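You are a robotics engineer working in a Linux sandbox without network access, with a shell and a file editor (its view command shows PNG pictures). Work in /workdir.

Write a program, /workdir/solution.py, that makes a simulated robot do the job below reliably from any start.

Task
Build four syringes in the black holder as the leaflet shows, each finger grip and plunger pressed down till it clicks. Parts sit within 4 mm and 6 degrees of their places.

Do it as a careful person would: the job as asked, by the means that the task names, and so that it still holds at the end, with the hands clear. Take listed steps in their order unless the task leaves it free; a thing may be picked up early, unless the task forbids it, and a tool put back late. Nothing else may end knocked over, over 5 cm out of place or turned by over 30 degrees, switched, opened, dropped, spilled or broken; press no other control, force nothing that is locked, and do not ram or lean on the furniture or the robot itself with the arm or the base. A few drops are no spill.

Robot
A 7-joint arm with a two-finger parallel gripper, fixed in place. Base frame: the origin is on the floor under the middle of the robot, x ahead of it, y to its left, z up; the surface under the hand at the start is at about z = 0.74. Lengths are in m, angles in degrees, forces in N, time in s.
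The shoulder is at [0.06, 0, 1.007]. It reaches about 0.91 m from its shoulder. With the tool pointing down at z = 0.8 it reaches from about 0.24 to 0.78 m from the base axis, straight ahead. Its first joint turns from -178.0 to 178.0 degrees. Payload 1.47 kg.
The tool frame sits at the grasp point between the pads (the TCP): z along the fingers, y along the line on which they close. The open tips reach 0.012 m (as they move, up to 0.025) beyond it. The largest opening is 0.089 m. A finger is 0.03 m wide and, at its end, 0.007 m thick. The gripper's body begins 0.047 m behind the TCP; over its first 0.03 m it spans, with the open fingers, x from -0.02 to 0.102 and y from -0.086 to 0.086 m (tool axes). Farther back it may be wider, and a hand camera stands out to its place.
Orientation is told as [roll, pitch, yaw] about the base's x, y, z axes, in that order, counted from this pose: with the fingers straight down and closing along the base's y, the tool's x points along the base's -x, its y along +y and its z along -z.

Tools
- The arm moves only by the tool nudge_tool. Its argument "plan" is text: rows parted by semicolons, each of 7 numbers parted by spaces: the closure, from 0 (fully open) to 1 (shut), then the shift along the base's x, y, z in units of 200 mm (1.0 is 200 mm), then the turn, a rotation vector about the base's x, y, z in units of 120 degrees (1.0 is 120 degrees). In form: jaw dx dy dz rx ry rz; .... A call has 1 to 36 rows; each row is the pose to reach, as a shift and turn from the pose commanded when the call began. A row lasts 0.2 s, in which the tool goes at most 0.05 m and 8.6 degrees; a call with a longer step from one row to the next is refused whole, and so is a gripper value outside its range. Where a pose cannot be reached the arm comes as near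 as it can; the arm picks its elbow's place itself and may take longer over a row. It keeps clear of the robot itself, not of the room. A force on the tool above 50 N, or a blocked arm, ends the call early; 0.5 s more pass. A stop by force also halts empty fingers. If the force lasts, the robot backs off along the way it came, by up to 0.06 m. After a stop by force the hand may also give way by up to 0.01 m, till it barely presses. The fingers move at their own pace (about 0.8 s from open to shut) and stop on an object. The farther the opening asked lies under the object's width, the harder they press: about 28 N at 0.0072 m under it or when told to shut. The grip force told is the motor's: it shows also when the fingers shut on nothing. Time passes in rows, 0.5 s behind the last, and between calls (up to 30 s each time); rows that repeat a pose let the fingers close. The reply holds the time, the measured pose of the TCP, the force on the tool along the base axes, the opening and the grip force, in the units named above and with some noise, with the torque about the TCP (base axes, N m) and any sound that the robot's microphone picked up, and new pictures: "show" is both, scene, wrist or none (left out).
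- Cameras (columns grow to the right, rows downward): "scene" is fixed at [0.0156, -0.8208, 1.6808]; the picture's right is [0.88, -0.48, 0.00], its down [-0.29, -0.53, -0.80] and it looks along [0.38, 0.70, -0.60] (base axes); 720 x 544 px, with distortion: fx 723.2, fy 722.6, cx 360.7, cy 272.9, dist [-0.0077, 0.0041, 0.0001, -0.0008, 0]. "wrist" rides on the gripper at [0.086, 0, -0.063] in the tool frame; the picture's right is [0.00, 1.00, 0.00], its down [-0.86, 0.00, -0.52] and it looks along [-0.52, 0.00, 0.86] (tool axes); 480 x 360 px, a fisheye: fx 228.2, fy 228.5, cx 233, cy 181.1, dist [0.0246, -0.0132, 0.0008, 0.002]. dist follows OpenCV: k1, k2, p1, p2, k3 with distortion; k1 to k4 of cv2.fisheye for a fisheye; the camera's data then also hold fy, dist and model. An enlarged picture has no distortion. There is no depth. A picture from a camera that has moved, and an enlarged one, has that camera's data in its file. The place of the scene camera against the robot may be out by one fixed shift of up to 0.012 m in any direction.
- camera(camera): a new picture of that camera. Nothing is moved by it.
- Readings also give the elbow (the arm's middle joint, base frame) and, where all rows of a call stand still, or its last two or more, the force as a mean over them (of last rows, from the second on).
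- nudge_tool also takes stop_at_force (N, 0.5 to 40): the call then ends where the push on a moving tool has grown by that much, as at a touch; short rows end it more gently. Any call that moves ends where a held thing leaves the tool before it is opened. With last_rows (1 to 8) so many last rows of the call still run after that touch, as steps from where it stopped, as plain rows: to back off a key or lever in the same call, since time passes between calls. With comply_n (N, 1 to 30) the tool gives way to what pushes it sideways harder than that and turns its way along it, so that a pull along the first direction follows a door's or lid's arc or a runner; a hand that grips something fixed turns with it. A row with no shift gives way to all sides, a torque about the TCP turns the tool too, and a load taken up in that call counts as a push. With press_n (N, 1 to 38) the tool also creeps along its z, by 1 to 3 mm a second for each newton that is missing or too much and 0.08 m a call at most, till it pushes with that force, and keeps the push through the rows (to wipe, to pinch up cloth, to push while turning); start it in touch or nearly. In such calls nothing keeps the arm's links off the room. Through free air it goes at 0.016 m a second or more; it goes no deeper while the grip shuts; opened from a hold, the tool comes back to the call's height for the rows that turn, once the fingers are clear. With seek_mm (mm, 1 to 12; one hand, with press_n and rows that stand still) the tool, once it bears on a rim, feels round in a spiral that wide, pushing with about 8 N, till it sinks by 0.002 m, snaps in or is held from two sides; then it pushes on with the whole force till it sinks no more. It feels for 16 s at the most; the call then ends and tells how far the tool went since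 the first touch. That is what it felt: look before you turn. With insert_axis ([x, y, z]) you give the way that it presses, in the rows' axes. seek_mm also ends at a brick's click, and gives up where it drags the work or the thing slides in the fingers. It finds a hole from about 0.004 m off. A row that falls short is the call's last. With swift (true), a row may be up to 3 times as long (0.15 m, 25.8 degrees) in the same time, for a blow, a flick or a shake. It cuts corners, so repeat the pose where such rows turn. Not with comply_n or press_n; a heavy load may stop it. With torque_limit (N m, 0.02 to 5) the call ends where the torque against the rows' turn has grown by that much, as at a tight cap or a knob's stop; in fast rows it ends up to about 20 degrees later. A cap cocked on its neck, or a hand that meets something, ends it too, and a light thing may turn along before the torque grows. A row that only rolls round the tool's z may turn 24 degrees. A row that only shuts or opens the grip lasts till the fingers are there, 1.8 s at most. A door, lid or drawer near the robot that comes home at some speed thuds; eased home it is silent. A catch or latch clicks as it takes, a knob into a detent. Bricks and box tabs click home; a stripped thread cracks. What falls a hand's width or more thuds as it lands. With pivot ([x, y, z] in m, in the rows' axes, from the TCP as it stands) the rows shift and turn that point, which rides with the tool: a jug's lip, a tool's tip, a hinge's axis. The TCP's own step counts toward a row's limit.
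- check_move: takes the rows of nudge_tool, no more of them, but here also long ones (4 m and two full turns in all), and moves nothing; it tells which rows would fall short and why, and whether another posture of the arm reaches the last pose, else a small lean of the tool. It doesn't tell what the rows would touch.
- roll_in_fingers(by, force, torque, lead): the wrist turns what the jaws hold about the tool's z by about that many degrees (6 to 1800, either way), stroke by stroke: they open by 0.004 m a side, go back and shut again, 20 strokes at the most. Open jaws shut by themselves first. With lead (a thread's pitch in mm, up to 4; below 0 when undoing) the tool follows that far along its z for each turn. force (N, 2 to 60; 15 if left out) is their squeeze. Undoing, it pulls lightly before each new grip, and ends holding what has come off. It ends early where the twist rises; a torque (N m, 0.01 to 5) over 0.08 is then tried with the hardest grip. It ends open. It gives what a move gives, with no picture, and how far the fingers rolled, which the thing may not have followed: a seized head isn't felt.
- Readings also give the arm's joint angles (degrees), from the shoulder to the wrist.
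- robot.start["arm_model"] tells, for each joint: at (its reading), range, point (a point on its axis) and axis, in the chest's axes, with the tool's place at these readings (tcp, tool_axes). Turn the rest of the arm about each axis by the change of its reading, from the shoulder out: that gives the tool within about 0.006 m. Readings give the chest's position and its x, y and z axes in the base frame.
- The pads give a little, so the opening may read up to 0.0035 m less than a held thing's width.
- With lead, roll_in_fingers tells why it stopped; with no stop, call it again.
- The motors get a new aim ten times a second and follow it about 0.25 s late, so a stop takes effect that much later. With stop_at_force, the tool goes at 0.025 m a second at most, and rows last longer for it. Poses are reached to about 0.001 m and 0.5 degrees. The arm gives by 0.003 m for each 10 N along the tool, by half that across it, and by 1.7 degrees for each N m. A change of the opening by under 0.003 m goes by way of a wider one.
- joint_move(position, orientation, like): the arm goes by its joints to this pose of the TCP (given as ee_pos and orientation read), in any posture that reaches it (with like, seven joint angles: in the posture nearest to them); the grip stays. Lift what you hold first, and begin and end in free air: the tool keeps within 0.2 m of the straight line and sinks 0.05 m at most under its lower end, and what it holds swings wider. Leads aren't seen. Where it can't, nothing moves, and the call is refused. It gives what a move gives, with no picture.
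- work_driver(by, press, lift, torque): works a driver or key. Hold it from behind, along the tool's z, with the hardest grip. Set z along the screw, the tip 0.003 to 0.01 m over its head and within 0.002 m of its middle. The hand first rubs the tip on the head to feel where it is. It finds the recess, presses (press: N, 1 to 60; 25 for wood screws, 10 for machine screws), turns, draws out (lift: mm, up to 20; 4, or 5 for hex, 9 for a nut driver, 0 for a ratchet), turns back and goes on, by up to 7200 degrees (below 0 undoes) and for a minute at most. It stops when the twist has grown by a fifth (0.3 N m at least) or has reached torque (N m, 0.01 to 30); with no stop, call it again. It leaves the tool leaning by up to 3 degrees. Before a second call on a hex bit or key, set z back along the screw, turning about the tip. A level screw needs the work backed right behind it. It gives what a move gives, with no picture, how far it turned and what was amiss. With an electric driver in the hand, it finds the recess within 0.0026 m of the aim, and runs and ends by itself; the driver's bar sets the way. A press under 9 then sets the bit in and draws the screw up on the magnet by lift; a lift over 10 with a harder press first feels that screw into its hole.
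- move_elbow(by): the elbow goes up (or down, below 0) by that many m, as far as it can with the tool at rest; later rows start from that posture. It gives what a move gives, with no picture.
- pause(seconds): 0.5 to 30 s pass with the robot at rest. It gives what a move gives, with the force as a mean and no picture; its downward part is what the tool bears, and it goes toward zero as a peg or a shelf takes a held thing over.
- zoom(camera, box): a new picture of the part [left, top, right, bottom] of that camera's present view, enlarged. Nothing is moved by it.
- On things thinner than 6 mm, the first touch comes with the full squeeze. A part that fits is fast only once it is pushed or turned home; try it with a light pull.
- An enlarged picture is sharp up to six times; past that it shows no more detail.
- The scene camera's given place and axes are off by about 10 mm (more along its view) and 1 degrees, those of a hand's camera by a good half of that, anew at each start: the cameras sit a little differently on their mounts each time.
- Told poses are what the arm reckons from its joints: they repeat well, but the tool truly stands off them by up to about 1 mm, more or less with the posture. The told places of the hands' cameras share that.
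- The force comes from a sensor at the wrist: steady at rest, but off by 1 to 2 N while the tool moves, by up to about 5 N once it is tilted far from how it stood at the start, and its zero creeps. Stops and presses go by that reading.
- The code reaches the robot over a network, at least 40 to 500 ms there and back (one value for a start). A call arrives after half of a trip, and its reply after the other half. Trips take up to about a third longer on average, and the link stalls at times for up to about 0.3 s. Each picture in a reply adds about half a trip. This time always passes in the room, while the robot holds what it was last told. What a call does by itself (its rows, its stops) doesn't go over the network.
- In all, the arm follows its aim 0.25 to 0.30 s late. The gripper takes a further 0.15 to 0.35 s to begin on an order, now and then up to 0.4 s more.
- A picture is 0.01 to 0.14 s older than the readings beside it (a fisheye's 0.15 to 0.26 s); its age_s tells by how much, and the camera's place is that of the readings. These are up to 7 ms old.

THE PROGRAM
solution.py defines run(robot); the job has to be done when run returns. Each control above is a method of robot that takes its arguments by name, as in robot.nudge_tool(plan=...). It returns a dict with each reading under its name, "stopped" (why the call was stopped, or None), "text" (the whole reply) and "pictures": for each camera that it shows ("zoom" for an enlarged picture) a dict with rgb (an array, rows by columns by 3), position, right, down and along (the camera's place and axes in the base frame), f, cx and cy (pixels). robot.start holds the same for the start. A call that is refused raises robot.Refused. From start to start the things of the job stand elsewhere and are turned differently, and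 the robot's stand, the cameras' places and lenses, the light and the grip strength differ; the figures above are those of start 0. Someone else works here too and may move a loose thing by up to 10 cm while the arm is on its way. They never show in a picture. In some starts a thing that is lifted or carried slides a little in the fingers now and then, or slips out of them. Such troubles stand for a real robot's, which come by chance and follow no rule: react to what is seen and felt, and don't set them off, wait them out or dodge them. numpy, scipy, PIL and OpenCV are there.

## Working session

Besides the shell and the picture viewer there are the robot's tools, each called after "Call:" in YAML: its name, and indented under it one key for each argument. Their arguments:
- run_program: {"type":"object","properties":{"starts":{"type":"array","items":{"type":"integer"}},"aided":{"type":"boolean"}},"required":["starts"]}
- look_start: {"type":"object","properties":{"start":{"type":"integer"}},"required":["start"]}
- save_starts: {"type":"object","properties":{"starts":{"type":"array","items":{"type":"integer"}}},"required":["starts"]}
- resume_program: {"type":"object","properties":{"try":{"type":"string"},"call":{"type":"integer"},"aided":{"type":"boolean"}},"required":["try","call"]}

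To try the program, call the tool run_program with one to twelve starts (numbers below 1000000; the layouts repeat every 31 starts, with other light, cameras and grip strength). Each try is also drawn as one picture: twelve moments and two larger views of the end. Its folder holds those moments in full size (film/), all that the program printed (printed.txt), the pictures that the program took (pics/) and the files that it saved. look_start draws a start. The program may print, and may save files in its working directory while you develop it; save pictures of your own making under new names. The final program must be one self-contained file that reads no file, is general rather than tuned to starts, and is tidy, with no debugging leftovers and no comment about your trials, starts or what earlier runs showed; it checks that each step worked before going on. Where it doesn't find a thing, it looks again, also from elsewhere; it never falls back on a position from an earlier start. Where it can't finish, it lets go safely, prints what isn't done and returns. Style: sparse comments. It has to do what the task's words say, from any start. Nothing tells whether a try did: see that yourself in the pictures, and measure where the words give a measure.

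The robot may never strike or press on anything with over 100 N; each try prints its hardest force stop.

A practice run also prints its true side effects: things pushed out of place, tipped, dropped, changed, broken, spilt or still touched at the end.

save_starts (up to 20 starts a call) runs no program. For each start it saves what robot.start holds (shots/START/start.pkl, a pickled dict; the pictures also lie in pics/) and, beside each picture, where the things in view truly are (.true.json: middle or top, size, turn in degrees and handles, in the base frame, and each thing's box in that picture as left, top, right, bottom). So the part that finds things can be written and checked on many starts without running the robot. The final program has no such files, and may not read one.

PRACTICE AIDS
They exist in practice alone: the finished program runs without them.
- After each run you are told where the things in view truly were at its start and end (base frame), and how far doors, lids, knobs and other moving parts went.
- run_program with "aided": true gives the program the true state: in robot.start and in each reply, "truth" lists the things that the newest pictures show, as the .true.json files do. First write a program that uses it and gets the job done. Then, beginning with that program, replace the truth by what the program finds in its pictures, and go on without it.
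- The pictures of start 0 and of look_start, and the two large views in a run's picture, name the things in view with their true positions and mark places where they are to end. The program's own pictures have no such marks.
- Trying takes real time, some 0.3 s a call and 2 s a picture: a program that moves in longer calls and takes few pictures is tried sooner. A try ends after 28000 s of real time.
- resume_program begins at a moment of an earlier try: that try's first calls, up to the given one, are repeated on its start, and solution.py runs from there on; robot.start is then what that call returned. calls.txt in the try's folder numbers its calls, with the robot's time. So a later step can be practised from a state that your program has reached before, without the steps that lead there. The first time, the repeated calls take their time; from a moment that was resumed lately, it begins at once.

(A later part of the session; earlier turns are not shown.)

```bash
cd /workdir; cat src/d_arm.py src/e_move.py src/f_parts.py
```

```text
# ---------------------------------------------------------------- the arm

def upright(yaw, tilt=0.0):
    """Tool axes: fingers down, the camera looking towards `yaw`; tilt raises the camera's side."""
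    return turn(yaw * Z) @ turn(tilt * Y) @ DOWN


def lean_and_yaw(axes):
    lean = axes_along(-axes[..., 2])
    return turn_of(lean), heading((np.swapaxes(lean, -1, -2) @ axes @ DOWN)[..., 0])


class Kinematics:
    def __init__(self, start):
        model, chest = start["arm_model"], frame(start["chest position"], np.transpose(start["chest axes"]))
        self.rest, self.limits = np.radians(model["at"]), np.radians(model["range"])
        self.points, self.axes = apply(chest, model["point"]), unit(model["axis"]) @ chest[:3, :3].T
        self.tool = chest @ frame(model["tcp"], Rotation.from_matrix(np.transpose(model["tool_axes"])).as_matrix())
        self.shoulder = self.points[1]
        self.wrist = apply(np.linalg.inv(self.tool), self.points[6])
        self.span = np.linalg.norm(self.points[3] - self.shoulder) + np.linalg.norm(self.points[5] - self.points[3]) + 0.07

    def forward(self, joints):
        links, chain = frame(self.points, turn(self.axes * (joints - self.rest)[:, None])) @ frame(-self.points), [frame()]
        for link in links:
            chain.append(chain[-1] @ link)
        before = np.array(chain[:-1])
        axes = (before[:, :3, :3] @ self.axes[..., None])[..., 0]
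        points = (before[:, :3, :3] @ self.points[..., None])[..., 0] + before[:, :3, 3]
        return chain[-1] @ self.tool, points, axes

    def bearing(self, pose):
        return heading(pose[..., :3, 3] - self.shoulder)

    def roll(self, pose):
        """About what the last joint reads at this pose, up to whole turns."""
        return wrap(self.bearing(pose) - lean_and_yaw(pose[..., :3, :3])[1] - np.pi)

    def stretch(self, pose):
        """How far the arm is stretched at a pose; 1 is straight."""
        return np.linalg.norm(apply(pose, self.wrist - 0.097 * Z) - self.shoulder, axis=-1) / self.span

    def solve(self, pose):
        """Joint angles for a pose with the elbow up, or None."""
        if self.stretch(pose) > 0.995:
            return None
        joints = np.array([self.bearing(pose), 0.3, 0, 1.5, 0, 1.2, np.clip(self.roll(pose), -2.8, 2.8)])
        low, high = self.limits[:, 0] + 0.12, self.limits[:, 1] - 0.12
        low[3] = 0.45
        for _ in range(40):
            tool, points, axes = self.forward(joints)
            error = np.append(pose[:3, 3] - tool[:3, 3], 0.3 * turn_of(pose[:3, :3] @ tool[:3, :3].T))
            if np.abs(error).max() < 5e-4:
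                return joints
            slopes = np.vstack([np.cross(axes, tool[:3, 3] - points).T, 0.3 * axes.T])
            for _ in range(2):
                step = slopes.T @ np.linalg.solve(slopes @ slopes.T + 1e-4 * np.eye(6), error)
                slopes = slopes * ~(((joints <= low) & (step < 0)) | ((joints >= high) & (step > 0)))
            joints = np.clip(joints + step * min(1, 0.4 / np.abs(step).max(initial=1e-9)), low, high)
        return None

    def easy(self, pose):
        """Whether a pose is reached in the plain posture, with the wrist well off its limits."""
        joints = self.solve(pose)
        return joints is not None and abs(joints[2]) < 0.5 and joints[5] > 0 and abs(joints[6]) < 2.68


class Arm:
    def __init__(self, robot):
        self.robot, self.kinematics = robot, Kinematics(robot.start)
        self.reading, self.lens = robot.start, robot.start["pictures"]["wrist"]
        self.aim, self.opening = self.pose, min(robot.start["width"], MAX_OPEN)
        self.mount = np.zeros(7)
        self.lens_pose = np.linalg.inv(self.pose) @ frame(self.lens["position"], self.view(self.lens).told_axes)
        self.clicks = 0

    @property
    def pose(self):
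        turned = Rotation.from_euler("xyz", self.reading["orientation"], degrees=True).as_matrix()
        return frame(self.reading["ee_pos"], turned @ DOWN)

    @property
    def joints(self):
        return np.radians(self.reading["joint angles"])

    @property
    def width(self):
        return self.reading["width"]

    def note(self, reply):
        self.reading = reply
        self.clicks += "snap" in str(reply.get("heard"))

    def plan(self, poses):
        rows = np.column_stack([np.full(len(poses), np.clip(1 - self.opening / MAX_OPEN, 0, 1)),
                                (poses[:, :3, 3] - self.aim[:3, 3]) / 0.2,
                                np.degrees(turn_of(poses[:, :3, :3] @ self.aim[:3, :3].T)) / 120])
        return ";".join(" ".join(f"{value:.5f}" for value in row) for row in rows)

    def follow(self, corners, step=0.04, **options):
        """Moves through the poses; gives the reason if it was stopped on the way."""
        poses = between([self.aim, *corners, corners[-1]], step)[1:]
        while len(poses):
            swing = np.linalg.norm(turn_of(poses[:36, :3, :3] @ self.aim[:3, :3].T), axis=1)
            count = np.argmax(np.append(swing > 2.9, True))
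            rows, poses = poses[:count], poses[count:]
            self.note(self.robot.nudge_tool(plan=self.plan(rows), **options))
            off = np.linalg.norm(self.pose[:3, 3] - rows[-1, :3, 3])
            if self.reading["stopped"] or (off > 0.004 and np.linalg.norm(self.reading["wrist_force"]) < 3):
                self.aim = self.pose
                return self.reading["stopped"] or "fell short"
            self.aim = rows[-1]
        return None

    def go(self, corners, **options):
        stopped = self.follow(corners, **options)
        if stopped:
            raise Trouble(stopped)

    def set_opening(self, width):
        if abs(width - self.opening) > 1e-4:
            self.opening = width
            self.note(self.robot.nudge_tool(plan=self.plan(np.array([self.aim] * 3))))

    def rest(self):
        self.note(self.robot.pause(seconds=0.5))
        self.aim = twisted(self.aim, 0.4 * twist_between(self.aim, self.pose), 0 * Z)

    def swing_to(self, pose, joints):
        angles = Rotation.from_matrix(pose[:3, :3] @ DOWN).as_euler("xyz", degrees=True)
        try:
            self.note(self.robot.joint_move(position=pose[:3, 3].tolist(), orientation=angles.tolist(),
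                                            like=np.degrees(joints).tolist()))
        except self.robot.Refused:
            return False
        arrived = not self.reading["stopped"] and np.linalg.norm(self.pose[:3, 3] - pose[:3, 3]) < 0.004
        self.aim = pose if arrived else self.pose
        return arrived

    def view(self, picture):
        return View(picture, self.mount, self.pose, self.width)

    def picture(self):
        return self.view(self.robot.camera(camera="wrist")["pictures"]["wrist"])

    def blank(self):
        """The present view without taking a picture, to aim an enlarged one."""
        pose = self.pose @ self.lens_pose
        return self.view(dict(self.lens, position=pose[:3, 3], right=pose[:3, 0], down=pose[:3, 1], along=pose[:3, 2]))

    def enlarge(self, middle, half):
        size = np.array(self.lens["rgb"].shape[1::-1])
        half = min(half, size[1] / 2)
        middle = np.clip(middle, half, size - half)
        box = np.round([*(middle - half), *(middle + half)]).astype(int).tolist()
        return self.view(self.robot.zoom(camera="wrist", box=box)["pictures"]["zoom"])

    def close_up(self, points, border=0.008):
        view = self.blank()
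        pixels = view.project(points)
        extra = border * view.focal[0] / np.linalg.norm(points.mean(0) - view.eye)
        return self.enlarge((pixels.min(0) + pixels.max(0)) / 2, max(40, np.ptp(pixels, axis=0).max() / 2 + extra))

    def panorama(self, points, tile=120):
        """The plain picture, and a sharp one of the part of it that holds the points."""
        whole = self.picture()
        pixels = whole.project(points)
        pixels = pixels[whole.sees(pixels)]
        if not len(pixels):
            return whole, whole
        low, span = pixels.min(0), np.ptp(pixels, axis=0) + 1
        counts = np.ceil(span / tile)
        low = low - (counts * tile - span) / 2
        cells, shares = np.unique((pixels - low) // tile, axis=0, return_counts=True)
        cells = cells[shares >= min(shares.max(), 0.02 * len(pixels))]
        return whole, stitched(whole, [self.enlarge(low + (cell + 0.5) * tile, tile / 2 + 1) for cell in cells], 4)


# ---------------------------------------------------------------- getting about

def viewpoint(target, azimuth, slant, height, tilt=0.0):
    """The tool pose from which the camera sees a target `height` below it, `slant` off the vertical."""
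    axes = upright(azimuth, tilt)
    eye = target + height * (Z - np.tan(slant) * turn(azimuth * Z) @ X)
    return frame(eye - axes @ LENS, axes)


def between(corners, spacing):
    """Poses along straight moves from corner to corner."""
    poses = [corners[0]]
    for start, goal in zip(corners, corners[1:]):
        twist = twist_between(start, goal)
        count = int(max(np.linalg.norm(twist[:3]) / spacing, np.linalg.norm(twist[3:]) / 0.14)) + 1
        poses += [twisted(start, twist * (i + 1) / count, 0 * Z) for i in range(count)]
    return np.array(poses)


class Mover(Arm):
    """Moves the hand up out of the parts, across above them and down again."""

    def __init__(self, robot):
        super().__init__(robot)
        self.table = TABLE
        self.solids = []
        self.load = np.zeros((0, 3))

    def body(self):
        return np.vstack([hand_points(self.width), self.load])

    def raised(self, pose, body, extra=0.0):
        return shifted(pose, max(0, self.table + CEILING + extra - apply(pose, body)[:, 2].min()) * Z)

    def drawn_in(self, pose, pull):
        out = (pose[:3, 3] - self.kinematics.shoulder) * (1, 1, 0)
        return shifted(pose, -unit(out) * np.clip(np.linalg.norm(out) - 0.33, 0, pull))

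    def space(self, poses, body):
        return room(self.solids, apply(poses, body)).min(-1)

    def possible(self, pose, body):
        return self.space(pose, body) > 0 and self.kinematics.solve(pose) is not None

    def options(self, tools, costs, body):
        """Indices of the tool poses that are free and within reach, the most comfortable first."""
        lean, roll = angle_between(tools[:, :3, 2], -Z), np.abs(self.kinematics.roll(tools))
        lowest, stretch = (tools[:, 2, :3] @ body.T).min(1) + tools[:, 2, 3], self.kinematics.stretch(tools)
        kept = np.flatnonzero((lean < MAX_LEAN) & (roll < 2.85) & (lowest > self.table + 0.0012) & (stretch < 0.995))
        if not len(kept):
            return
        space = np.concatenate([self.space(tools[some], body) for some in np.array_split(kept, len(kept) // 60 + 1)])
        costs = costs + lean ** 2 + 2 * np.maximum(roll - 2.3, 0) + 30 * np.maximum(stretch - 0.95, 0)
        costs = costs[kept] + 1.5 * np.maximum(1 - space / 0.02, 0)
        for i in kept[space > 0][np.argsort(costs[space > 0])][:120]:
            if self.kinematics.solve(tools[i]) is not None:
                yield i

    def way_up(self, pose, body):
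        """Corners that lead from a pose to above the parts, or None."""
        top, least = self.raised(pose, body), min(0.004, self.space(pose, body)) - 0.001
        for lift, pull in itertools.product((0.03, 0.005), (0, 0.02, 0.04, 0.07, 0.11)):
            corners = [pose, shifted(pose, min(lift, top[2, 3] - pose[2, 3]) * Z), self.drawn_in(top, pull)]
            if (self.kinematics.stretch(corners[-1]) < max(0.975, self.kinematics.stretch(pose) + 0.001)
                    and self.space(between(corners, 0.015), body).min() > least
                    and all(self.kinematics.solve(corner) is not None for corner in corners[1:])):
                return corners
        return None

    def crossing(self, ends, rolls, body):
        """Poses between two ends that keep the last joint off its limit."""
        shoulder, states = self.kinematics.shoulder, []
        for pose, near in zip(ends, rolls):
            states.append([np.linalg.norm((pose[:3, 3] - shoulder)[:2]), self.kinematics.bearing(pose), pose[2, 3],
                           near + wrap(self.kinematics.roll(pose) - near), *lean_and_yaw(pose[:3, :3])[0]])
        change = np.abs(np.diff(states, axis=0)[0])
        count = int(max(np.linalg.norm(change[:3] * (1, 0.7, 1)) / 0.04, (change[1] + change[3:].sum()) / 0.13)) + 2
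        return [self.raised(frame((shoulder[0] + r * np.cos(bearing), shoulder[1] + r * np.sin(bearing), z),
                                  turn(lean) @ upright(bearing - roll - np.pi)), body)
                for r, bearing, z, roll, *lean in np.linspace(*states, count)]

    def cross(self, goal):
        """Rises and goes over to a pose above the parts; tells whether the arm got there."""
        body = self.body()
        up = self.way_up(self.aim, body) or [self.aim, self.raised(self.aim, body)]
        rolls = self.joints[6], self.kinematics.solve(goal)[6]
        for pull, extra in ((0, 0), (0.04, 0.02), (0.1, 0.04), (0.2, 0.08), (0.3, 0.14)):
            across = self.crossing([self.drawn_in(self.raised(end, body, extra), pull) for end in (up[-1], goal)],
                                   rolls, body)
            if all(self.possible(pose, body) for pose in across[1:-1:2]):
                break
        stopped = self.follow(up[1:] + across + [goal])
        if stopped and "short" not in stopped:
            raise Trouble(stopped)
        return not stopped

    def unwind(self):
        """Brings the arm to its plain posture, high above the table."""
        bearing = self.kinematics.bearing(self.pose)
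        home = frame(self.kinematics.shoulder * (1, 1, 0) + 0.42 * turn(bearing * Z) @ X + (self.table + 0.33) * Z,
                     upright(bearing - np.clip(self.joints[6], -2.2, 2.2) - np.pi))
        self.cross(home)
        if self.pose[2, 3] > self.table + 0.28:
            self.swing_to(home, self.kinematics.solve(home))

    def travel(self, goal):
        down = self.way_up(goal, self.body())
        if down is None:
            raise Trouble("there is no free way")
        if not self.cross(down[-1]) or np.abs(self.joints[[0, 2, 4]]).max() > 2.0:
            self.unwind()
            if not self.cross(down[-1]):
                raise Trouble("the arm fell short")
        if np.abs(down[-1] - goal).max() > 1e-4:
            self.go(down[-2::-1], step=0.02)
        self.rest()


# ---------------------------------------------------------------- the parts

Hold = collections.namedtuple("Hold", "pose width gape")


def pinches(width, levels, swings, pads, spins):
    """Poses of a part in the tool's frame, and their costs.

    The pads touch it at a level of its axis, which is swung about their line of closing;
    `pads` lists where on them they do so, as side, depth and cost.
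    """
    poses, costs = [], []
    for level, swing, (side, depth, cost) in itertools.product(levels, np.radians(swings), pads):
        pinch = frame((side, 0, finger_reach(width) - depth), turn(swing * Y) @ DOWN) @ frame(-level * Z)
        poses.append(pinch @ frame(axes=turn(np.outer(spins, Z))))
        costs.append(np.full(len(spins), cost + swing ** 2 + 20 * abs(level - levels[0])))
    return width, np.concatenate(poses), np.concatenate(costs)


class Part:
    """A part and where it was last seen.

    Each kind tells how it is found, measured and held, how high it sits in the holder (`seat`),
    how far above that it is just clear (`entry`), how far below that it is caught (`play`) and
    how far above that it is measured (`rise`). A fit under `faint` is none; over `plain` it is the best.
    Held within `swing` of the tool's axis it can be seated; else it is put down, `spot` from the shoulder
    and from at most `fall` above the table.
    """
    faint, plain = 0.6, 0.9

    def __init__(self, pose):
        self.pose, self.failed = pose, []
        self.sure = self.clicked = False
        self.corrections = 0

    @property
    def middle(self):
        return apply(self.pose, self.pivot)

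    @property
    def points(self):
        return apply(self.pose, self.hull)

    def gap(self, other):
        return np.linalg.norm(self.middle - other.middle)

    def near(self, places):
        return np.linalg.norm((places - self.middle)[:, :2], axis=1) < 0.035

    def seatable(self, hold):
        return angle_between(hold.pose[:3, 2], -Z) < self.swing

    def fit(self, views, table=None, guesses=()):
        """Measures the part anew, from other guesses too if need be; tells whether it is there."""
        finds = [self.refined(views, self.pose, table)]
        if finds[0][1] < self.plain:
            finds += [self.refined(views, pose, table) for pose in (*guesses, *self.nearby(views, table))]
        pose, quality = max(finds, key=lambda find: find[1])
        if quality > self.faint:
            self.move_to(pose)
        return quality > self.faint

    def orient(self, views):
        """Settles which side is up, where the outline leaves that open."""

    def fit_seated(self, view, table, seat):
        """Measures the part on its way into a seat or in it; tells whether it is there."""
        before = self.pose
        if self.fit([view], table, [shifted(seat, z * Z) for z in np.arange(0, self.entry, 0.012)]):
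            off = self.middle - apply(seat, self.pivot)
            if np.linalg.norm(off[:2]) < 0.012 and -0.006 < off[2] < self.entry + 0.006:
                return True
        self.pose = before
        return False


class Rod(Part):
    """A long part; it is pinched by the rim of its head, or by its body to be laid elsewhere."""
    pivot, spins = MIDDLE, np.radians(np.arange(0, 360, 15))
    swing, spot, fall = MAX_LEAN, 0.38, 0

    def solids(self):
        return [Solid(self.pose, self.length / 2 * Z, (self.radius, self.length / 2), 0.004),
                Solid(self.pose, (self.length - 0.002) * Z, (self.head, 0.002), 0.004)]

    def holds(self):
        spins = self.spins - heading(self.pose[2, :2])
        pads = [(0, 0.013, 0)] + [(side * x, depth, cost) for side in (-1, 1)
                                  for x, depth, cost in ((0.005, 0.009, 0.4), (0.009, 0.006, 0.9))]
        yield pinches(2 * self.head, [self.length - 0.0015], (-90, -15, 0, 15, 30, 45, 60, 90), pads, spins)
        yield pinches(2 * self.radius, (0.06, 0.045, 0.075, 0.033, 0.085), (-90, -75, 75, 90), [(0, 0.007, 0)], spins)

    def ups(self, hold):
        """Its own directions that can point up when it is put down from a hold, and their costs."""
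        towards = unit(-hold.pose[2, :3] * (1, 1, 0) + 1e-6 * X)
        return (Z, 0), (unit(towards + (self.head - self.radius) / 0.085 * Z), 0)

    def move_to(self, pose):
        """Takes a new pose, but not its spin, which means nothing."""
        axes = self.pose[:3, :3]
        self.pose = frame(pose[:3, 3], axes @ axes_along(axes.T @ pose[:3, 2]))


class Barrel(Rod):
    name, length, radius, head, looks = "barrel", BARREL_LEN, BARREL_R, FLANGE_R, 2
    seat, entry, play, rise = PLATE, SOCKET_TOP - PLATE, 0.01, 0.04
    hull, signal = revolved(BARREL_PROFILE), "lines"
    faint, plain = 0.42, 0.7

    @staticmethod
    def find(views, sharp, table, wanted):
        finds = [find for view in sharp for find in find_barrels([view], table, wanted)]
        return distinct(finds, MIDDLE, 0.018, 0.15)

    def nearby(self, views, table):
        return [] if table is None else [pose for pose, _ in find_barrels(views, table, self.near, 40000, 10)]

    @staticmethod
    def refined(views, pose, table):
        return settle_barrel(views, pose, table, 4)

    def fit_seated(self, view, table, seat):
        pose, score = seated_barrel(view, seat)
        if score > 0.3:
            self.move_to(pose)
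        return score > 0.3


class Plunger(Rod):
    name, length, radius, head, looks = "plunger", PLUNGER_LEN, 0.008, DISC_R, 1
    seat, entry, play, rise = PLATE + PLUNGER_SEAT, BARREL_LEN + GRIP_H - GRIP_SINK - PLUNGER_SEAT, 0.008, 0.04
    hull, signal = PLUNGER_HULL, "blue"

    @staticmethod
    def find(views, sharp, table, wanted):
        return find_plungers(views, table, wanted)

    def nearby(self, views, table):
        poses = [self.pose]
        if self.stands(table):
            poses = [frame((*self.pose[:2, 3], table + level)) for level in (RACK_FLOOR, 0)]
        return [climb(plunger_score(views), pose, self.freedom(table) * 0.7, MIDDLE, 6, 100)[0] for pose in poses]

    def stands(self, table):
        return table is not None and self.pose[2, 2] > 0.98

    def freedom(self, table):
        return np.array((0.006, 0.006, 0.002, 0.005, 0.005, 0.5) if self.stands(table) else (0.006,) * 3 + (0.12, 0.12, 0.5))

    def refined(self, views, pose, table):
        shape = PLUNGER_HEAD if self.stands(table) else PLUNGER_SHAPE
        return max((fit_outline(views, shape, pose @ frame(axes=turn(spin * Z)), self.freedom(table))
                    for spin in (0, 0.5, 1)), key=lambda fit: fit[1])


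class Grip(Part):
    """One that lies upside down is stood on its edge, taken from the other side and laid flat."""
    name, pivot, spins = "finger grip", GRIP_MIDDLE, np.radians((90, 270))
    seat, entry, play, rise = PLATE + BARREL_LEN - GRIP_SINK, GRIP_SINK, 0.0025, 0.07
    swing, spot, fall = 0.58, 0.48, 0.012
    hull, signal = GRIP_HULL, "orange"
    over = frame(GRIP_H * Z, turn(np.pi * X))

    @property
    def looks(self):
        return 1 if abs(self.pose[2, 2]) > 0.95 else 2

    def solids(self):
        return [Solid(self.pose, self.pivot, (GRIP_R, GRIP_H / 2), 0.003),
                Solid(self.pose, self.pivot, (WING, 0.008, GRIP_H / 2), 0.003)]

    def holds(self):
        pads = [(0, 0.0034, 0)] + [(side * 0.008, depth, cost) for side in (-1, 1)
                                   for depth, cost in ((0.0014, 0.5), (0, 0.9))]
        corner = [(0.011, 0.001, 0)]
        if self.pose[2, 2] > 0.7:
            grasps = [((-28, -14, 0, 14, 28), pads)]
        elif self.pose[2, 2] > -0.7:
            grasps = [((-60,), [(-0.008, 0.004, 0)]), ((34,), corner), ((-90, 90), [(0, 0.007, 0)])]
        else:
            grasps = [((-146,), corner), ((180,), pads)]
        for swings, pads in grasps:
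            for width, spins in ((2 * GRIP_R, (0, 16, 32, 148, 164)), (2 * WING, (90,))):
                yield pinches(width, [GRIP_H / 2], swings, pads, np.radians(np.add.outer(spins, (0, 180)).ravel()))

    def ups(self, hold):
        return (Z, 0), (X, 4), (-X, 4), (Y, 6), (-Y, 6), (-Z, 12)

    def move_to(self, pose):
        """Takes a new pose, but not which side is which: the outline does not tell."""
        self.pose = pose if pose[:3, 2] @ self.pose[:3, 2] > 0 else pose @ self.over

    def orient(self, views):
        """The bore seems to lie deeper from the side with the recess for the flange."""
        for view in views:
            facing = unit(view.eye - self.middle) @ self.pose[:3, 2]
            if 0.58 < abs(facing) < 0.93:
                pose = self.pose if facing > 0 else self.pose @ self.over
                near, far = (view.read("orange", view.project(apply(pose, circle(0.0075, z)))).mean() for z in (0.0075, 0.0025))
                self.pose = pose @ self.over if near - far > 0.1 else pose

    @staticmethod
    def find(views, sharp, table, wanted):
        return find_grips(views, table, wanted)

    def nearby(self, views, table):
        finds = [climb(grip_score(views), self.pose, (0.004, 0.004, 0.002, 0.05, 0.05, 0.4), self.pivot, 8, 100)]
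        return [pose for pose, _ in finds + ([] if table is None else find_grips(views, table, self.near, 5))]

    @staticmethod
    def refined(views, pose, table):
        pose, share = fit_outline(views, GRIP_SHAPE, pose, np.array((0.006,) * 3 + (0.1, 0.1, 0.2)))
        middle = apply(pose, GRIP_MIDDLE)
        if table is not None and abs(pose[2, 2]) > 0.996 and middle[2] < table + GRIP_H / 2 + 0.003:
            level = axes_along(pose[:3, 2] * np.sign(pose[2, 2])).T @ pose[:3, :3]
            pose = frame((*middle[:2], table + GRIP_H / 2), level) @ frame(-GRIP_MIDDLE)
        return pose, share


KINDS = Barrel, Grip, Plunger
```

```bash
cd /workdir; cat src/g_bench.py src/h_plan.py
```

```text
# ---------------------------------------------------------------- knowing the bench

# The last joint's angle, the pair of sockets, the slant, height and tilt of each look at the holder.
HOLDER_LOOKS = [(-135, 1, 35, 0.22, 0), (-90, 1, 45, 0.2, -20), (-45, 1, 10, 0.22, 15), (0, 1, 15, 0.22, 0),
                (45, -1, 25, 0.3, 0), (90, -1, 5, 0.24, 25), (135, -1, 35, 0.22, 0)]
# The camera's place and direction in the holder's frame, and whether a sharp picture is taken there.
STATIONS = [(-0.15, -0.02, -70, False), (-0.1, 0.42, -50, True), (-0.05, -0.1, 72, True),
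            (-0.15, 0.16, 65, False), (-0.12, -0.36, 35, False)]


class Bench:
    """Finds the holder, the parts and what stands in the way."""

    def __init__(self, robot):
        self.arm = Mover(robot)
        self.holder = None
        self.fixtures = {}
        self.loose, self.lost = [], []
        self.built = {y: [] for y in SOCKETS}
        self.surveys = 0

    def seat_of(self, kind, socket, spin=np.pi / 2):
        return self.holder @ frame((0, socket, kind.seat), turn(spin * Z))

    def mind(self, but=(), more=()):
        """Has the arm keep clear of everything but the given parts, and of some more solids."""
        parts = self.loose + [part for stack in self.built.values() for part in stack]
        self.arm.solids = [solid for solids in (*self.fixtures.values(), more) for solid in solids]
        self.arm.solids += [solid for part in parts if part not in but for solid in part.solids()]

    def loose_of(self, kind):
        return [part for part in self.loose if isinstance(part, kind)]

    def missing(self, kind):
        return sum(len(stack) <= KINDS.index(kind) for stack in self.built.values())

    def spot_holder(self):
        arm, views = self.arm, [self.arm.view(self.arm.lens)]
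        for look in ((0.6, -1.0), (-0.5, 1.0), (-1.1, 0.4), (0, 1.3), (0, -1.3), (1.2, -0.3)):
            bearing, yaw = look + RNG.uniform(-0.15, 0.15, 2)
            arm.travel(frame(arm.kinematics.shoulder + turn(bearing * Z) @ (0.33, 0, 0.08), upright(yaw)))
            views.append(arm.picture())
            if len(views) > 2:
                holder, score = find_holder(views[-4:], arm.table)
                if score > 0.32 - 0.02 * len(views):
                    return holder
        raise Trouble("the holder is not in sight")

    def calibrate(self):
        """Measures the holder and, by it, how the camera sits on the hand."""
        arm, holder, views = self.arm, self.spot_holder(), []
        walls = [Solid(holder, (0.57, 0, 0.5), (0.1, 1, 0.5), 0.01), Solid(holder, (0, 0.78, 0.5), (1, 0.1, 0.5), 0.01)]
        self.fixtures = dict(walls=walls, leaflet=[Solid(holder, (0.34, 0, 0.14), (0.17, 0.32, 0.14), 0)])
        self.mind()
        if abs(arm.joints[2]) > 0.4:
            arm.unwind()
        sign = 1 if arm.joints[6] < 0 else -1
        for roll, side, slant, height, tilt in HOLDER_LOOKS:
            pair = HOLDER_SHAPE[2:] if sign * side > 0 else HOLDER_SHAPE[:2]
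            points = apply(holder, np.vstack([points for points, _ in pair]))
            azimuth = heading(points.mean(0) - arm.kinematics.shoulder) - sign * np.radians(roll) - np.pi
            pose = arm.raised(viewpoint(points.mean(0), azimuth, np.radians(slant), height, np.radians(tilt)), arm.body())
            if arm.possible(pose, arm.body()):
                arm.travel(pose)
                views.append(arm.close_up(points, 0.02))
        if len(views) < 3:
            raise Trouble("the holder is out of reach")
        holder, share = fit_outline(views, HOLDER_SHAPE, holder, np.array([0.03, 0.03, 0.002, 0.002, 0.002, 0.1]),
                                    (0.03, 0.012, 0.003, 0.003, 0.0015, 0.001, 0.001), [0.006] * 3 + [0.01] * 4)
        if share < 0.6:
            arm.mount[:] = 0
            raise Trouble("the holder does not look as it should")
        self.holder, arm.table = frame(holder[:3, 3], turn(heading(holder[:3, 0]) * Z)), holder[2, 3]
        self.fixtures["holder"] = [Solid(self.holder, PLATE / 2 * Z, (0.036, 0.187, PLATE / 2), 0.001)] + [
            Solid(self.holder, (0, y, SOCKET_TOP / 2), (SOCKET_R, SOCKET_TOP / 2), 0.002) for y in SOCKETS]

    def note_furniture(self, views):
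        for pose, _ in find_leaflet(views, self.holder):
            board = pose @ frame(axes=axes_along(LEAFLET_LEAN))
            self.fixtures["leaflet"] = [Solid(board, (0.1, 0, 0.15), (0.1, 0.21, 0.15), 0.006)]
        for pose, _ in find_stand(views, self.holder):
            self.fixtures["stand"] = [Solid(pose, 0.004 * Z, (0.034, 0.106, 0.004), 0.003),
                                      Solid(pose, 0.0275 * Z, (0.022, 0.099, 0.0275), 0.003)]
        self.fixtures["cases"] = [Solid(pose, 0.043 * Z, (0.07, 0.125, 0.043), 0.015)
                                  for pose, _ in find_cases(views, self.holder)]

    def note_parts(self, kind, views, sharp, wanted):
        """Adds what looks like parts of a kind; they are checked from close by before use."""
        self.loose = [part for part in self.loose if part.sure or not isinstance(part, kind)]
        for view, part in itertools.product(views + sharp, self.placed(kind)):
            view.erase(kind.signal, apply(part.pose, part.hull * (1.15, 1.15, 1)))
        finds = [kind(pose) for pose, _ in kind.find(views, sharp, self.arm.table, wanted)]
        self.loose += [part for part in finds if not self.known(part)][:self.missing(kind) + 4]
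        if kind is Plunger and "rack" not in self.fixtures:
            self.fixtures["rack"] = [Solid(frame((*part.middle[:2], self.arm.table)), 0.0155 * Z, (0.043, 0.0155), 0.002)
                                     for part in self.loose_of(kind)[:4] if part.pose[2, 2] > 0.98]

    def placed(self, kind):
        """The parts of a kind whose places are settled."""
        built = [part for stack in self.built.values() for part in stack if isinstance(part, kind)]
        return built + [part for part in self.loose_of(kind) if part.sure]

    def known(self, part):
        return any(other is not part and part.gap(other) < 0.018 for other in self.placed(type(part)))

    def on_table(self, places):
        x, y, _ = apply(np.linalg.inv(self.holder), places).T
        in_front = self.fixtures["leaflet"][0].room(places) > -0.03
        in_reach = np.linalg.norm((places - self.arm.kinematics.shoulder)[:, :2], axis=1) < 0.93
        return (x > -0.38) & (x < 0.42) & (y > -0.55) & (y < 0.66) & in_front & in_reach

    def look_from(self, pose):
        self.mind()
        self.arm.travel(pose)
        self.arm.set_opening(MAX_OPEN)

    def survey(self, kinds):
        """Looks over the whole table, from other places each time."""
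        arm, body, views, sharp = self.arm, hand_points(self.arm.width, MAX_OPEN), [], []
        wide = min(self.surveys, 1)
        region = apply(self.holder, list(itertools.product(np.arange(-0.2 - 0.15 * wide, 0.26 + 0.1 * wide, 0.03),
                                                           np.arange(-0.2 - 0.3 * wide, 0.54 + 0.1 * wide, 0.03), (0, 0.1))))
        self.mind()
        for x, y, azimuth, enlarged in STATIONS[::1 if arm.joints[6] < 0 else -1]:
            x, y, azimuth = (x, y, azimuth) + wide * RNG.uniform(-1, 1, 3) * (0.08, 0.1, 25)
            pose = viewpoint(apply(self.holder, (x, y, 0)), heading(self.holder[:3, 0]) + np.radians(azimuth), 0, 0.38)
            poses = [arm.drawn_in(pose, pull) for pull in np.arange(0, 0.21, 0.04)]
            pose = next((pose for pose in poses if arm.possible(pose, body)), None)
            if pose is None:
                continue
            self.look_from(pose)
            if Barrel in kinds and (enlarged or wide):
                whole, fine = arm.panorama(region)
                sharp.append(fine)
            else:
                whole = arm.picture()
            views.append(whole)
        if not views:
            raise Trouble("the table cannot be looked over")
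        self.surveys += 1
        self.note_furniture(views)
        for kind in kinds:
            self.note_parts(kind, views, sharp, self.on_table)

    def go_and_see(self, part, before=(), height=0.2, ignore=()):
        """Takes the camera to where it has a free view of a part, unlike the views before."""
        arm, body, target = self.arm, hand_points(self.arm.width, MAX_OPEN), part.middle
        self.mind([part, *ignore])
        tools = np.array([arm.raised(viewpoint(target, azimuth, slant, height), body)
                          for azimuth in np.radians(np.arange(0, 360, 24) + RNG.uniform(0, 24))
                          for slant in np.radians((32, 42, 54))])
        eyes = apply(tools, LENS)
        sights = part.points[::8, None] + np.linspace(0.15, 0.7, 8)[:, None] * (eyes[:, None, None] - part.points[::8, None])
        costs = 3 * (room(arm.solids, sights).min(2) < -0.002).mean(1) + 3 * np.linalg.norm(eyes - target, axis=1)
        costs += 0.1 * np.abs(arm.kinematics.roll(tools) - arm.joints[6])
        if isinstance(part, Rod):
            costs += 10 * np.maximum(np.abs(unit(eyes - target) @ part.pose[:3, 2]) - 0.78, 0)
        for view in before:
            costs += 3 * np.maximum(0.8 - angle_between(eyes - target, view.eye - target), 0)
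        best = next(arm.options(tools, costs, body), None)
        if best is None:
            raise Trouble(f"a {part.name} cannot be seen from close by")
        self.look_from(tools[best])

    def inspect(self, part):
        """Makes sure of a part, or forgets it."""
        views = []
        try:
            while len(views) <= part.looks:
                self.go_and_see(part, views)
                views.append(self.arm.close_up(part.points, 0.02))
                if len(views) >= part.looks and part.fit(views, self.arm.table):
                    part.orient(views)
                    part.sure = not self.known(part)
                    break
        finally:
            if not part.sure:
                self.loose.remove(part)
                self.lost += [part] * bool(part.failed)

    def confirm(self, socket):
        """Looks from where the hand is whether a socket's topmost part is there; gives the picture."""
        stack = self.built[socket]
        seat = self.seat_of(type(stack[-1]), socket)
        top = apply(seat, stack[-1].hull)
        points = np.vstack([top, stack[-1].points, apply(self.seat_of(Grip, socket), Grip.hull)])
        view = self.arm.close_up(points[points[:, 2] > self.arm.table + 0.08], 0.012)
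        stack[-1].sure = all(part.fit_seated(view, self.arm.table, self.seat_of(type(part), socket))
                             for part in stack[:0:-1] or stack)
        return view

    def check(self, socket):
        """Makes sure of a socket's topmost part, or counts it as lost."""
        stack, views = self.built[socket], []
        while not stack[-1].sure and len(views) < 3:
            self.go_and_see(Grip(self.seat_of(Grip, socket)), views, 0.17, stack)
            views.append(self.confirm(socket))
        if not stack[-1].sure:
            self.lost.append(stack.pop())
            for part in stack:
                part.sure = False
            raise Trouble(f"a {self.lost[-1].name} is not in its place")

    def look_around(self, lost):
        """Searches near the place where a part was last."""
        def near(places):
            return self.on_table(places) & (np.linalg.norm((places - lost.middle)[:, :2], axis=1) < 0.2)
        spot = Grip(frame((*lost.middle[:2], self.arm.table)))
        region = spot.middle + np.array(list(itertools.product(*[np.linspace(-0.13, 0.13, 9)] * 2, (0, 0.1))))
        views, sharp = [], []
        while len(views) < 2:
            self.go_and_see(spot, views, 0.3)
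            whole, fine = self.arm.panorama(region, 100)
            views.append(whole)
            sharp.append(fine)
        self.note_parts(type(lost), sharp, sharp, near)


# ---------------------------------------------------------------- choosing holds and places

class Planner(Bench):
    def open_sockets(self, kind):
        return [y for y, stack in self.built.items() if len(stack) == KINDS.index(kind) and (not stack or stack[-1].sure)]

    def can_leave(self, tool, hand, load):
        """Whether the empty hand can come and go along its axis, and the laden one rise."""
        arm, hover = self.arm, backed(tool, HOVER)
        return (arm.space(between([hover, tool], 0.012), hand).min() > 0 and arm.possible(hover, hand)
                and arm.way_up(hover, hand) and arm.way_up(tool, np.vstack([hand, load])))

    @staticmethod
    def perch(part, hold, seat):
        """The tool pose over a seat, moved aside if the held part would hide the seat from the camera."""
        tool = shifted(seat, (part.entry + part.rise) * Z) @ np.linalg.inv(hold.pose)
        aside = (apply(tool, LENS) - seat[:3, 3]) * (1, 1, 0)
        return shifted(tool, -unit(aside) * np.clip(0.08 - np.linalg.norm(aside), 0, 0.045))

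    def plan_seat(self, part, hold):
        """The best (socket, pose) for a part that is held so, or None."""
        arm, kind, hand = self.arm, type(part), hand_points(hold.width, hold.width + 0.01)
        others = [other.middle[:2] for other in self.loose_of(kind) if other is not part]

        def crowding(socket):
            gaps = np.linalg.norm(np.reshape(others, (-1, 2)) - apply(self.holder, socket * Y)[:2], axis=1)
            return 12 * np.maximum(0.15 - gaps, 0).sum() + RNG.uniform(0, 0.1 + 0.5 * len(part.failed))

        for socket in sorted(self.open_sockets(kind), key=crowding):
            seats = np.array([self.seat_of(kind, socket, spin) for spin in kind.spins])
            tools = seats @ np.linalg.inv(hold.pose)
            costs = RNG.uniform(0, 0.1 + 0.5 * len(part.failed), len(tools))
            costs += 0.1 * np.abs(arm.kinematics.roll(tools)) + 0.4 * (tools[:, :3, 0] @ self.holder[:3, 1]) ** 4
            self.mind([part, *self.built[socket][-1:]])
            for i in itertools.islice(arm.options(tools, costs, hand), 6):
                if (arm.possible(backed(tools[i], HOVER), hand)
                        and arm.way_up(self.perch(part, hold, seats[i]), np.vstack([hand, apply(hold.pose, part.hull)]))):
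                    return socket, seats[i]
        return None

    def picks(self, part, ignore=(), more=()):
        """The holds by which a part can be taken from where it is, best first."""
        for width, poses, costs in part.holds():
            hand, tools = hand_points(width, width + 0.01), part.pose @ np.linalg.inv(poses)
            for tool in part.failed:
                costs = costs + 3 * np.maximum(1 - np.linalg.norm(tools[:, :3, :3] - tool[:3, :3], axis=(1, 2)), 0)
            self.mind([part, *ignore], more)
            for i in itertools.islice(self.arm.options(tools, costs, hand), 40):
                self.mind([part, *ignore], more)
                if self.can_leave(tools[i], hand, apply(poses[i], part.hull)):
                    spare = np.clip(self.arm.space(tools[i], hand) - 0.003, 0, 0.005)
                    yield Hold(poses[i], width, width + 0.01 + 2 * spare)

    def plan_pick(self, part):
        """The best hold by which a part can be both taken and seated, or None."""
        holds = (hold for hold in self.picks(part) if part.seatable(hold))
        return next((hold for hold in itertools.islice(holds, 12) if self.plan_seat(part, hold)), None)

    def handy(self, part):
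        """Whether a part can be taken, to be seated or laid flat, with the wrist well off its limit."""
        hold = next((hold for hold in self.picks(part) if angle_between(hold.pose[:3, 2], -Z) < MAX_LEAN), None)
        if hold is not None and part.seatable(hold):
            hold = self.plan_pick(part)
        return hold is not None and abs(self.arm.kinematics.roll(part.pose @ np.linalg.inv(hold.pose))) < 2.2

    def cramped(self, grip):
        """Whether barrels in all the sockets would leave too little room to take a grip."""
        barrels = [Solid(self.holder, (0, y, 0.06), (FLANGE_R, 0.06), 0.008) for y in SOCKETS]
        return next(self.picks(grip, self.loose_of(Barrel), barrels), None) is None

    def free_places(self, part, hold):
        """Poses in which a held part can be let go on a clear stretch of the table, best first."""
        arm, hand = self.arm, hand_points(hold.width, hold.width + 0.01)
        self.mind()
        spots = apply(self.holder, list(itertools.product(np.arange(-0.28, 0.13, 0.03), np.arange(-0.4, 0.5, 0.03), [0.01])))
        reach = np.linalg.norm((spots - arm.kinematics.shoulder)[:, :2], axis=1)
        clear = room(arm.solids, spots[:, None] + circle(0.06, 0, 8)).min(1)
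        costs = 30 * np.maximum(0.08 - clear, 0) + 8 * np.abs(reach - part.spot) + np.linalg.norm(spots - part.middle, axis=1)
        poses, prices = [], []
        for up, cost in part.ups(hold):
            level = -(part.hull @ up).min()
            level += np.clip(0.005 - level - (apply(np.linalg.inv(hold.pose), hand) @ up).min(), 0, part.fall)
            for i, yaw in itertools.product(np.argsort(costs)[:12], np.radians(np.arange(0, 360, 30))):
                axes = turn(yaw * Z) @ axes_along(up).T
                poses.append(frame((*(spots[i] - axes @ part.pivot)[:2], arm.table + level), axes))
                prices.append(costs[i] + cost + RNG.uniform())
        tools = np.array(poses) @ np.linalg.inv(hold.pose)
        for i in arm.options(shifted(tools, 0.002 * Z), np.array(prices), hand):
            self.mind()
            if arm.kinematics.easy(tools[i]) and self.can_leave(tools[i], hand, apply(hold.pose, part.hull)):
                yield poses[i]
```

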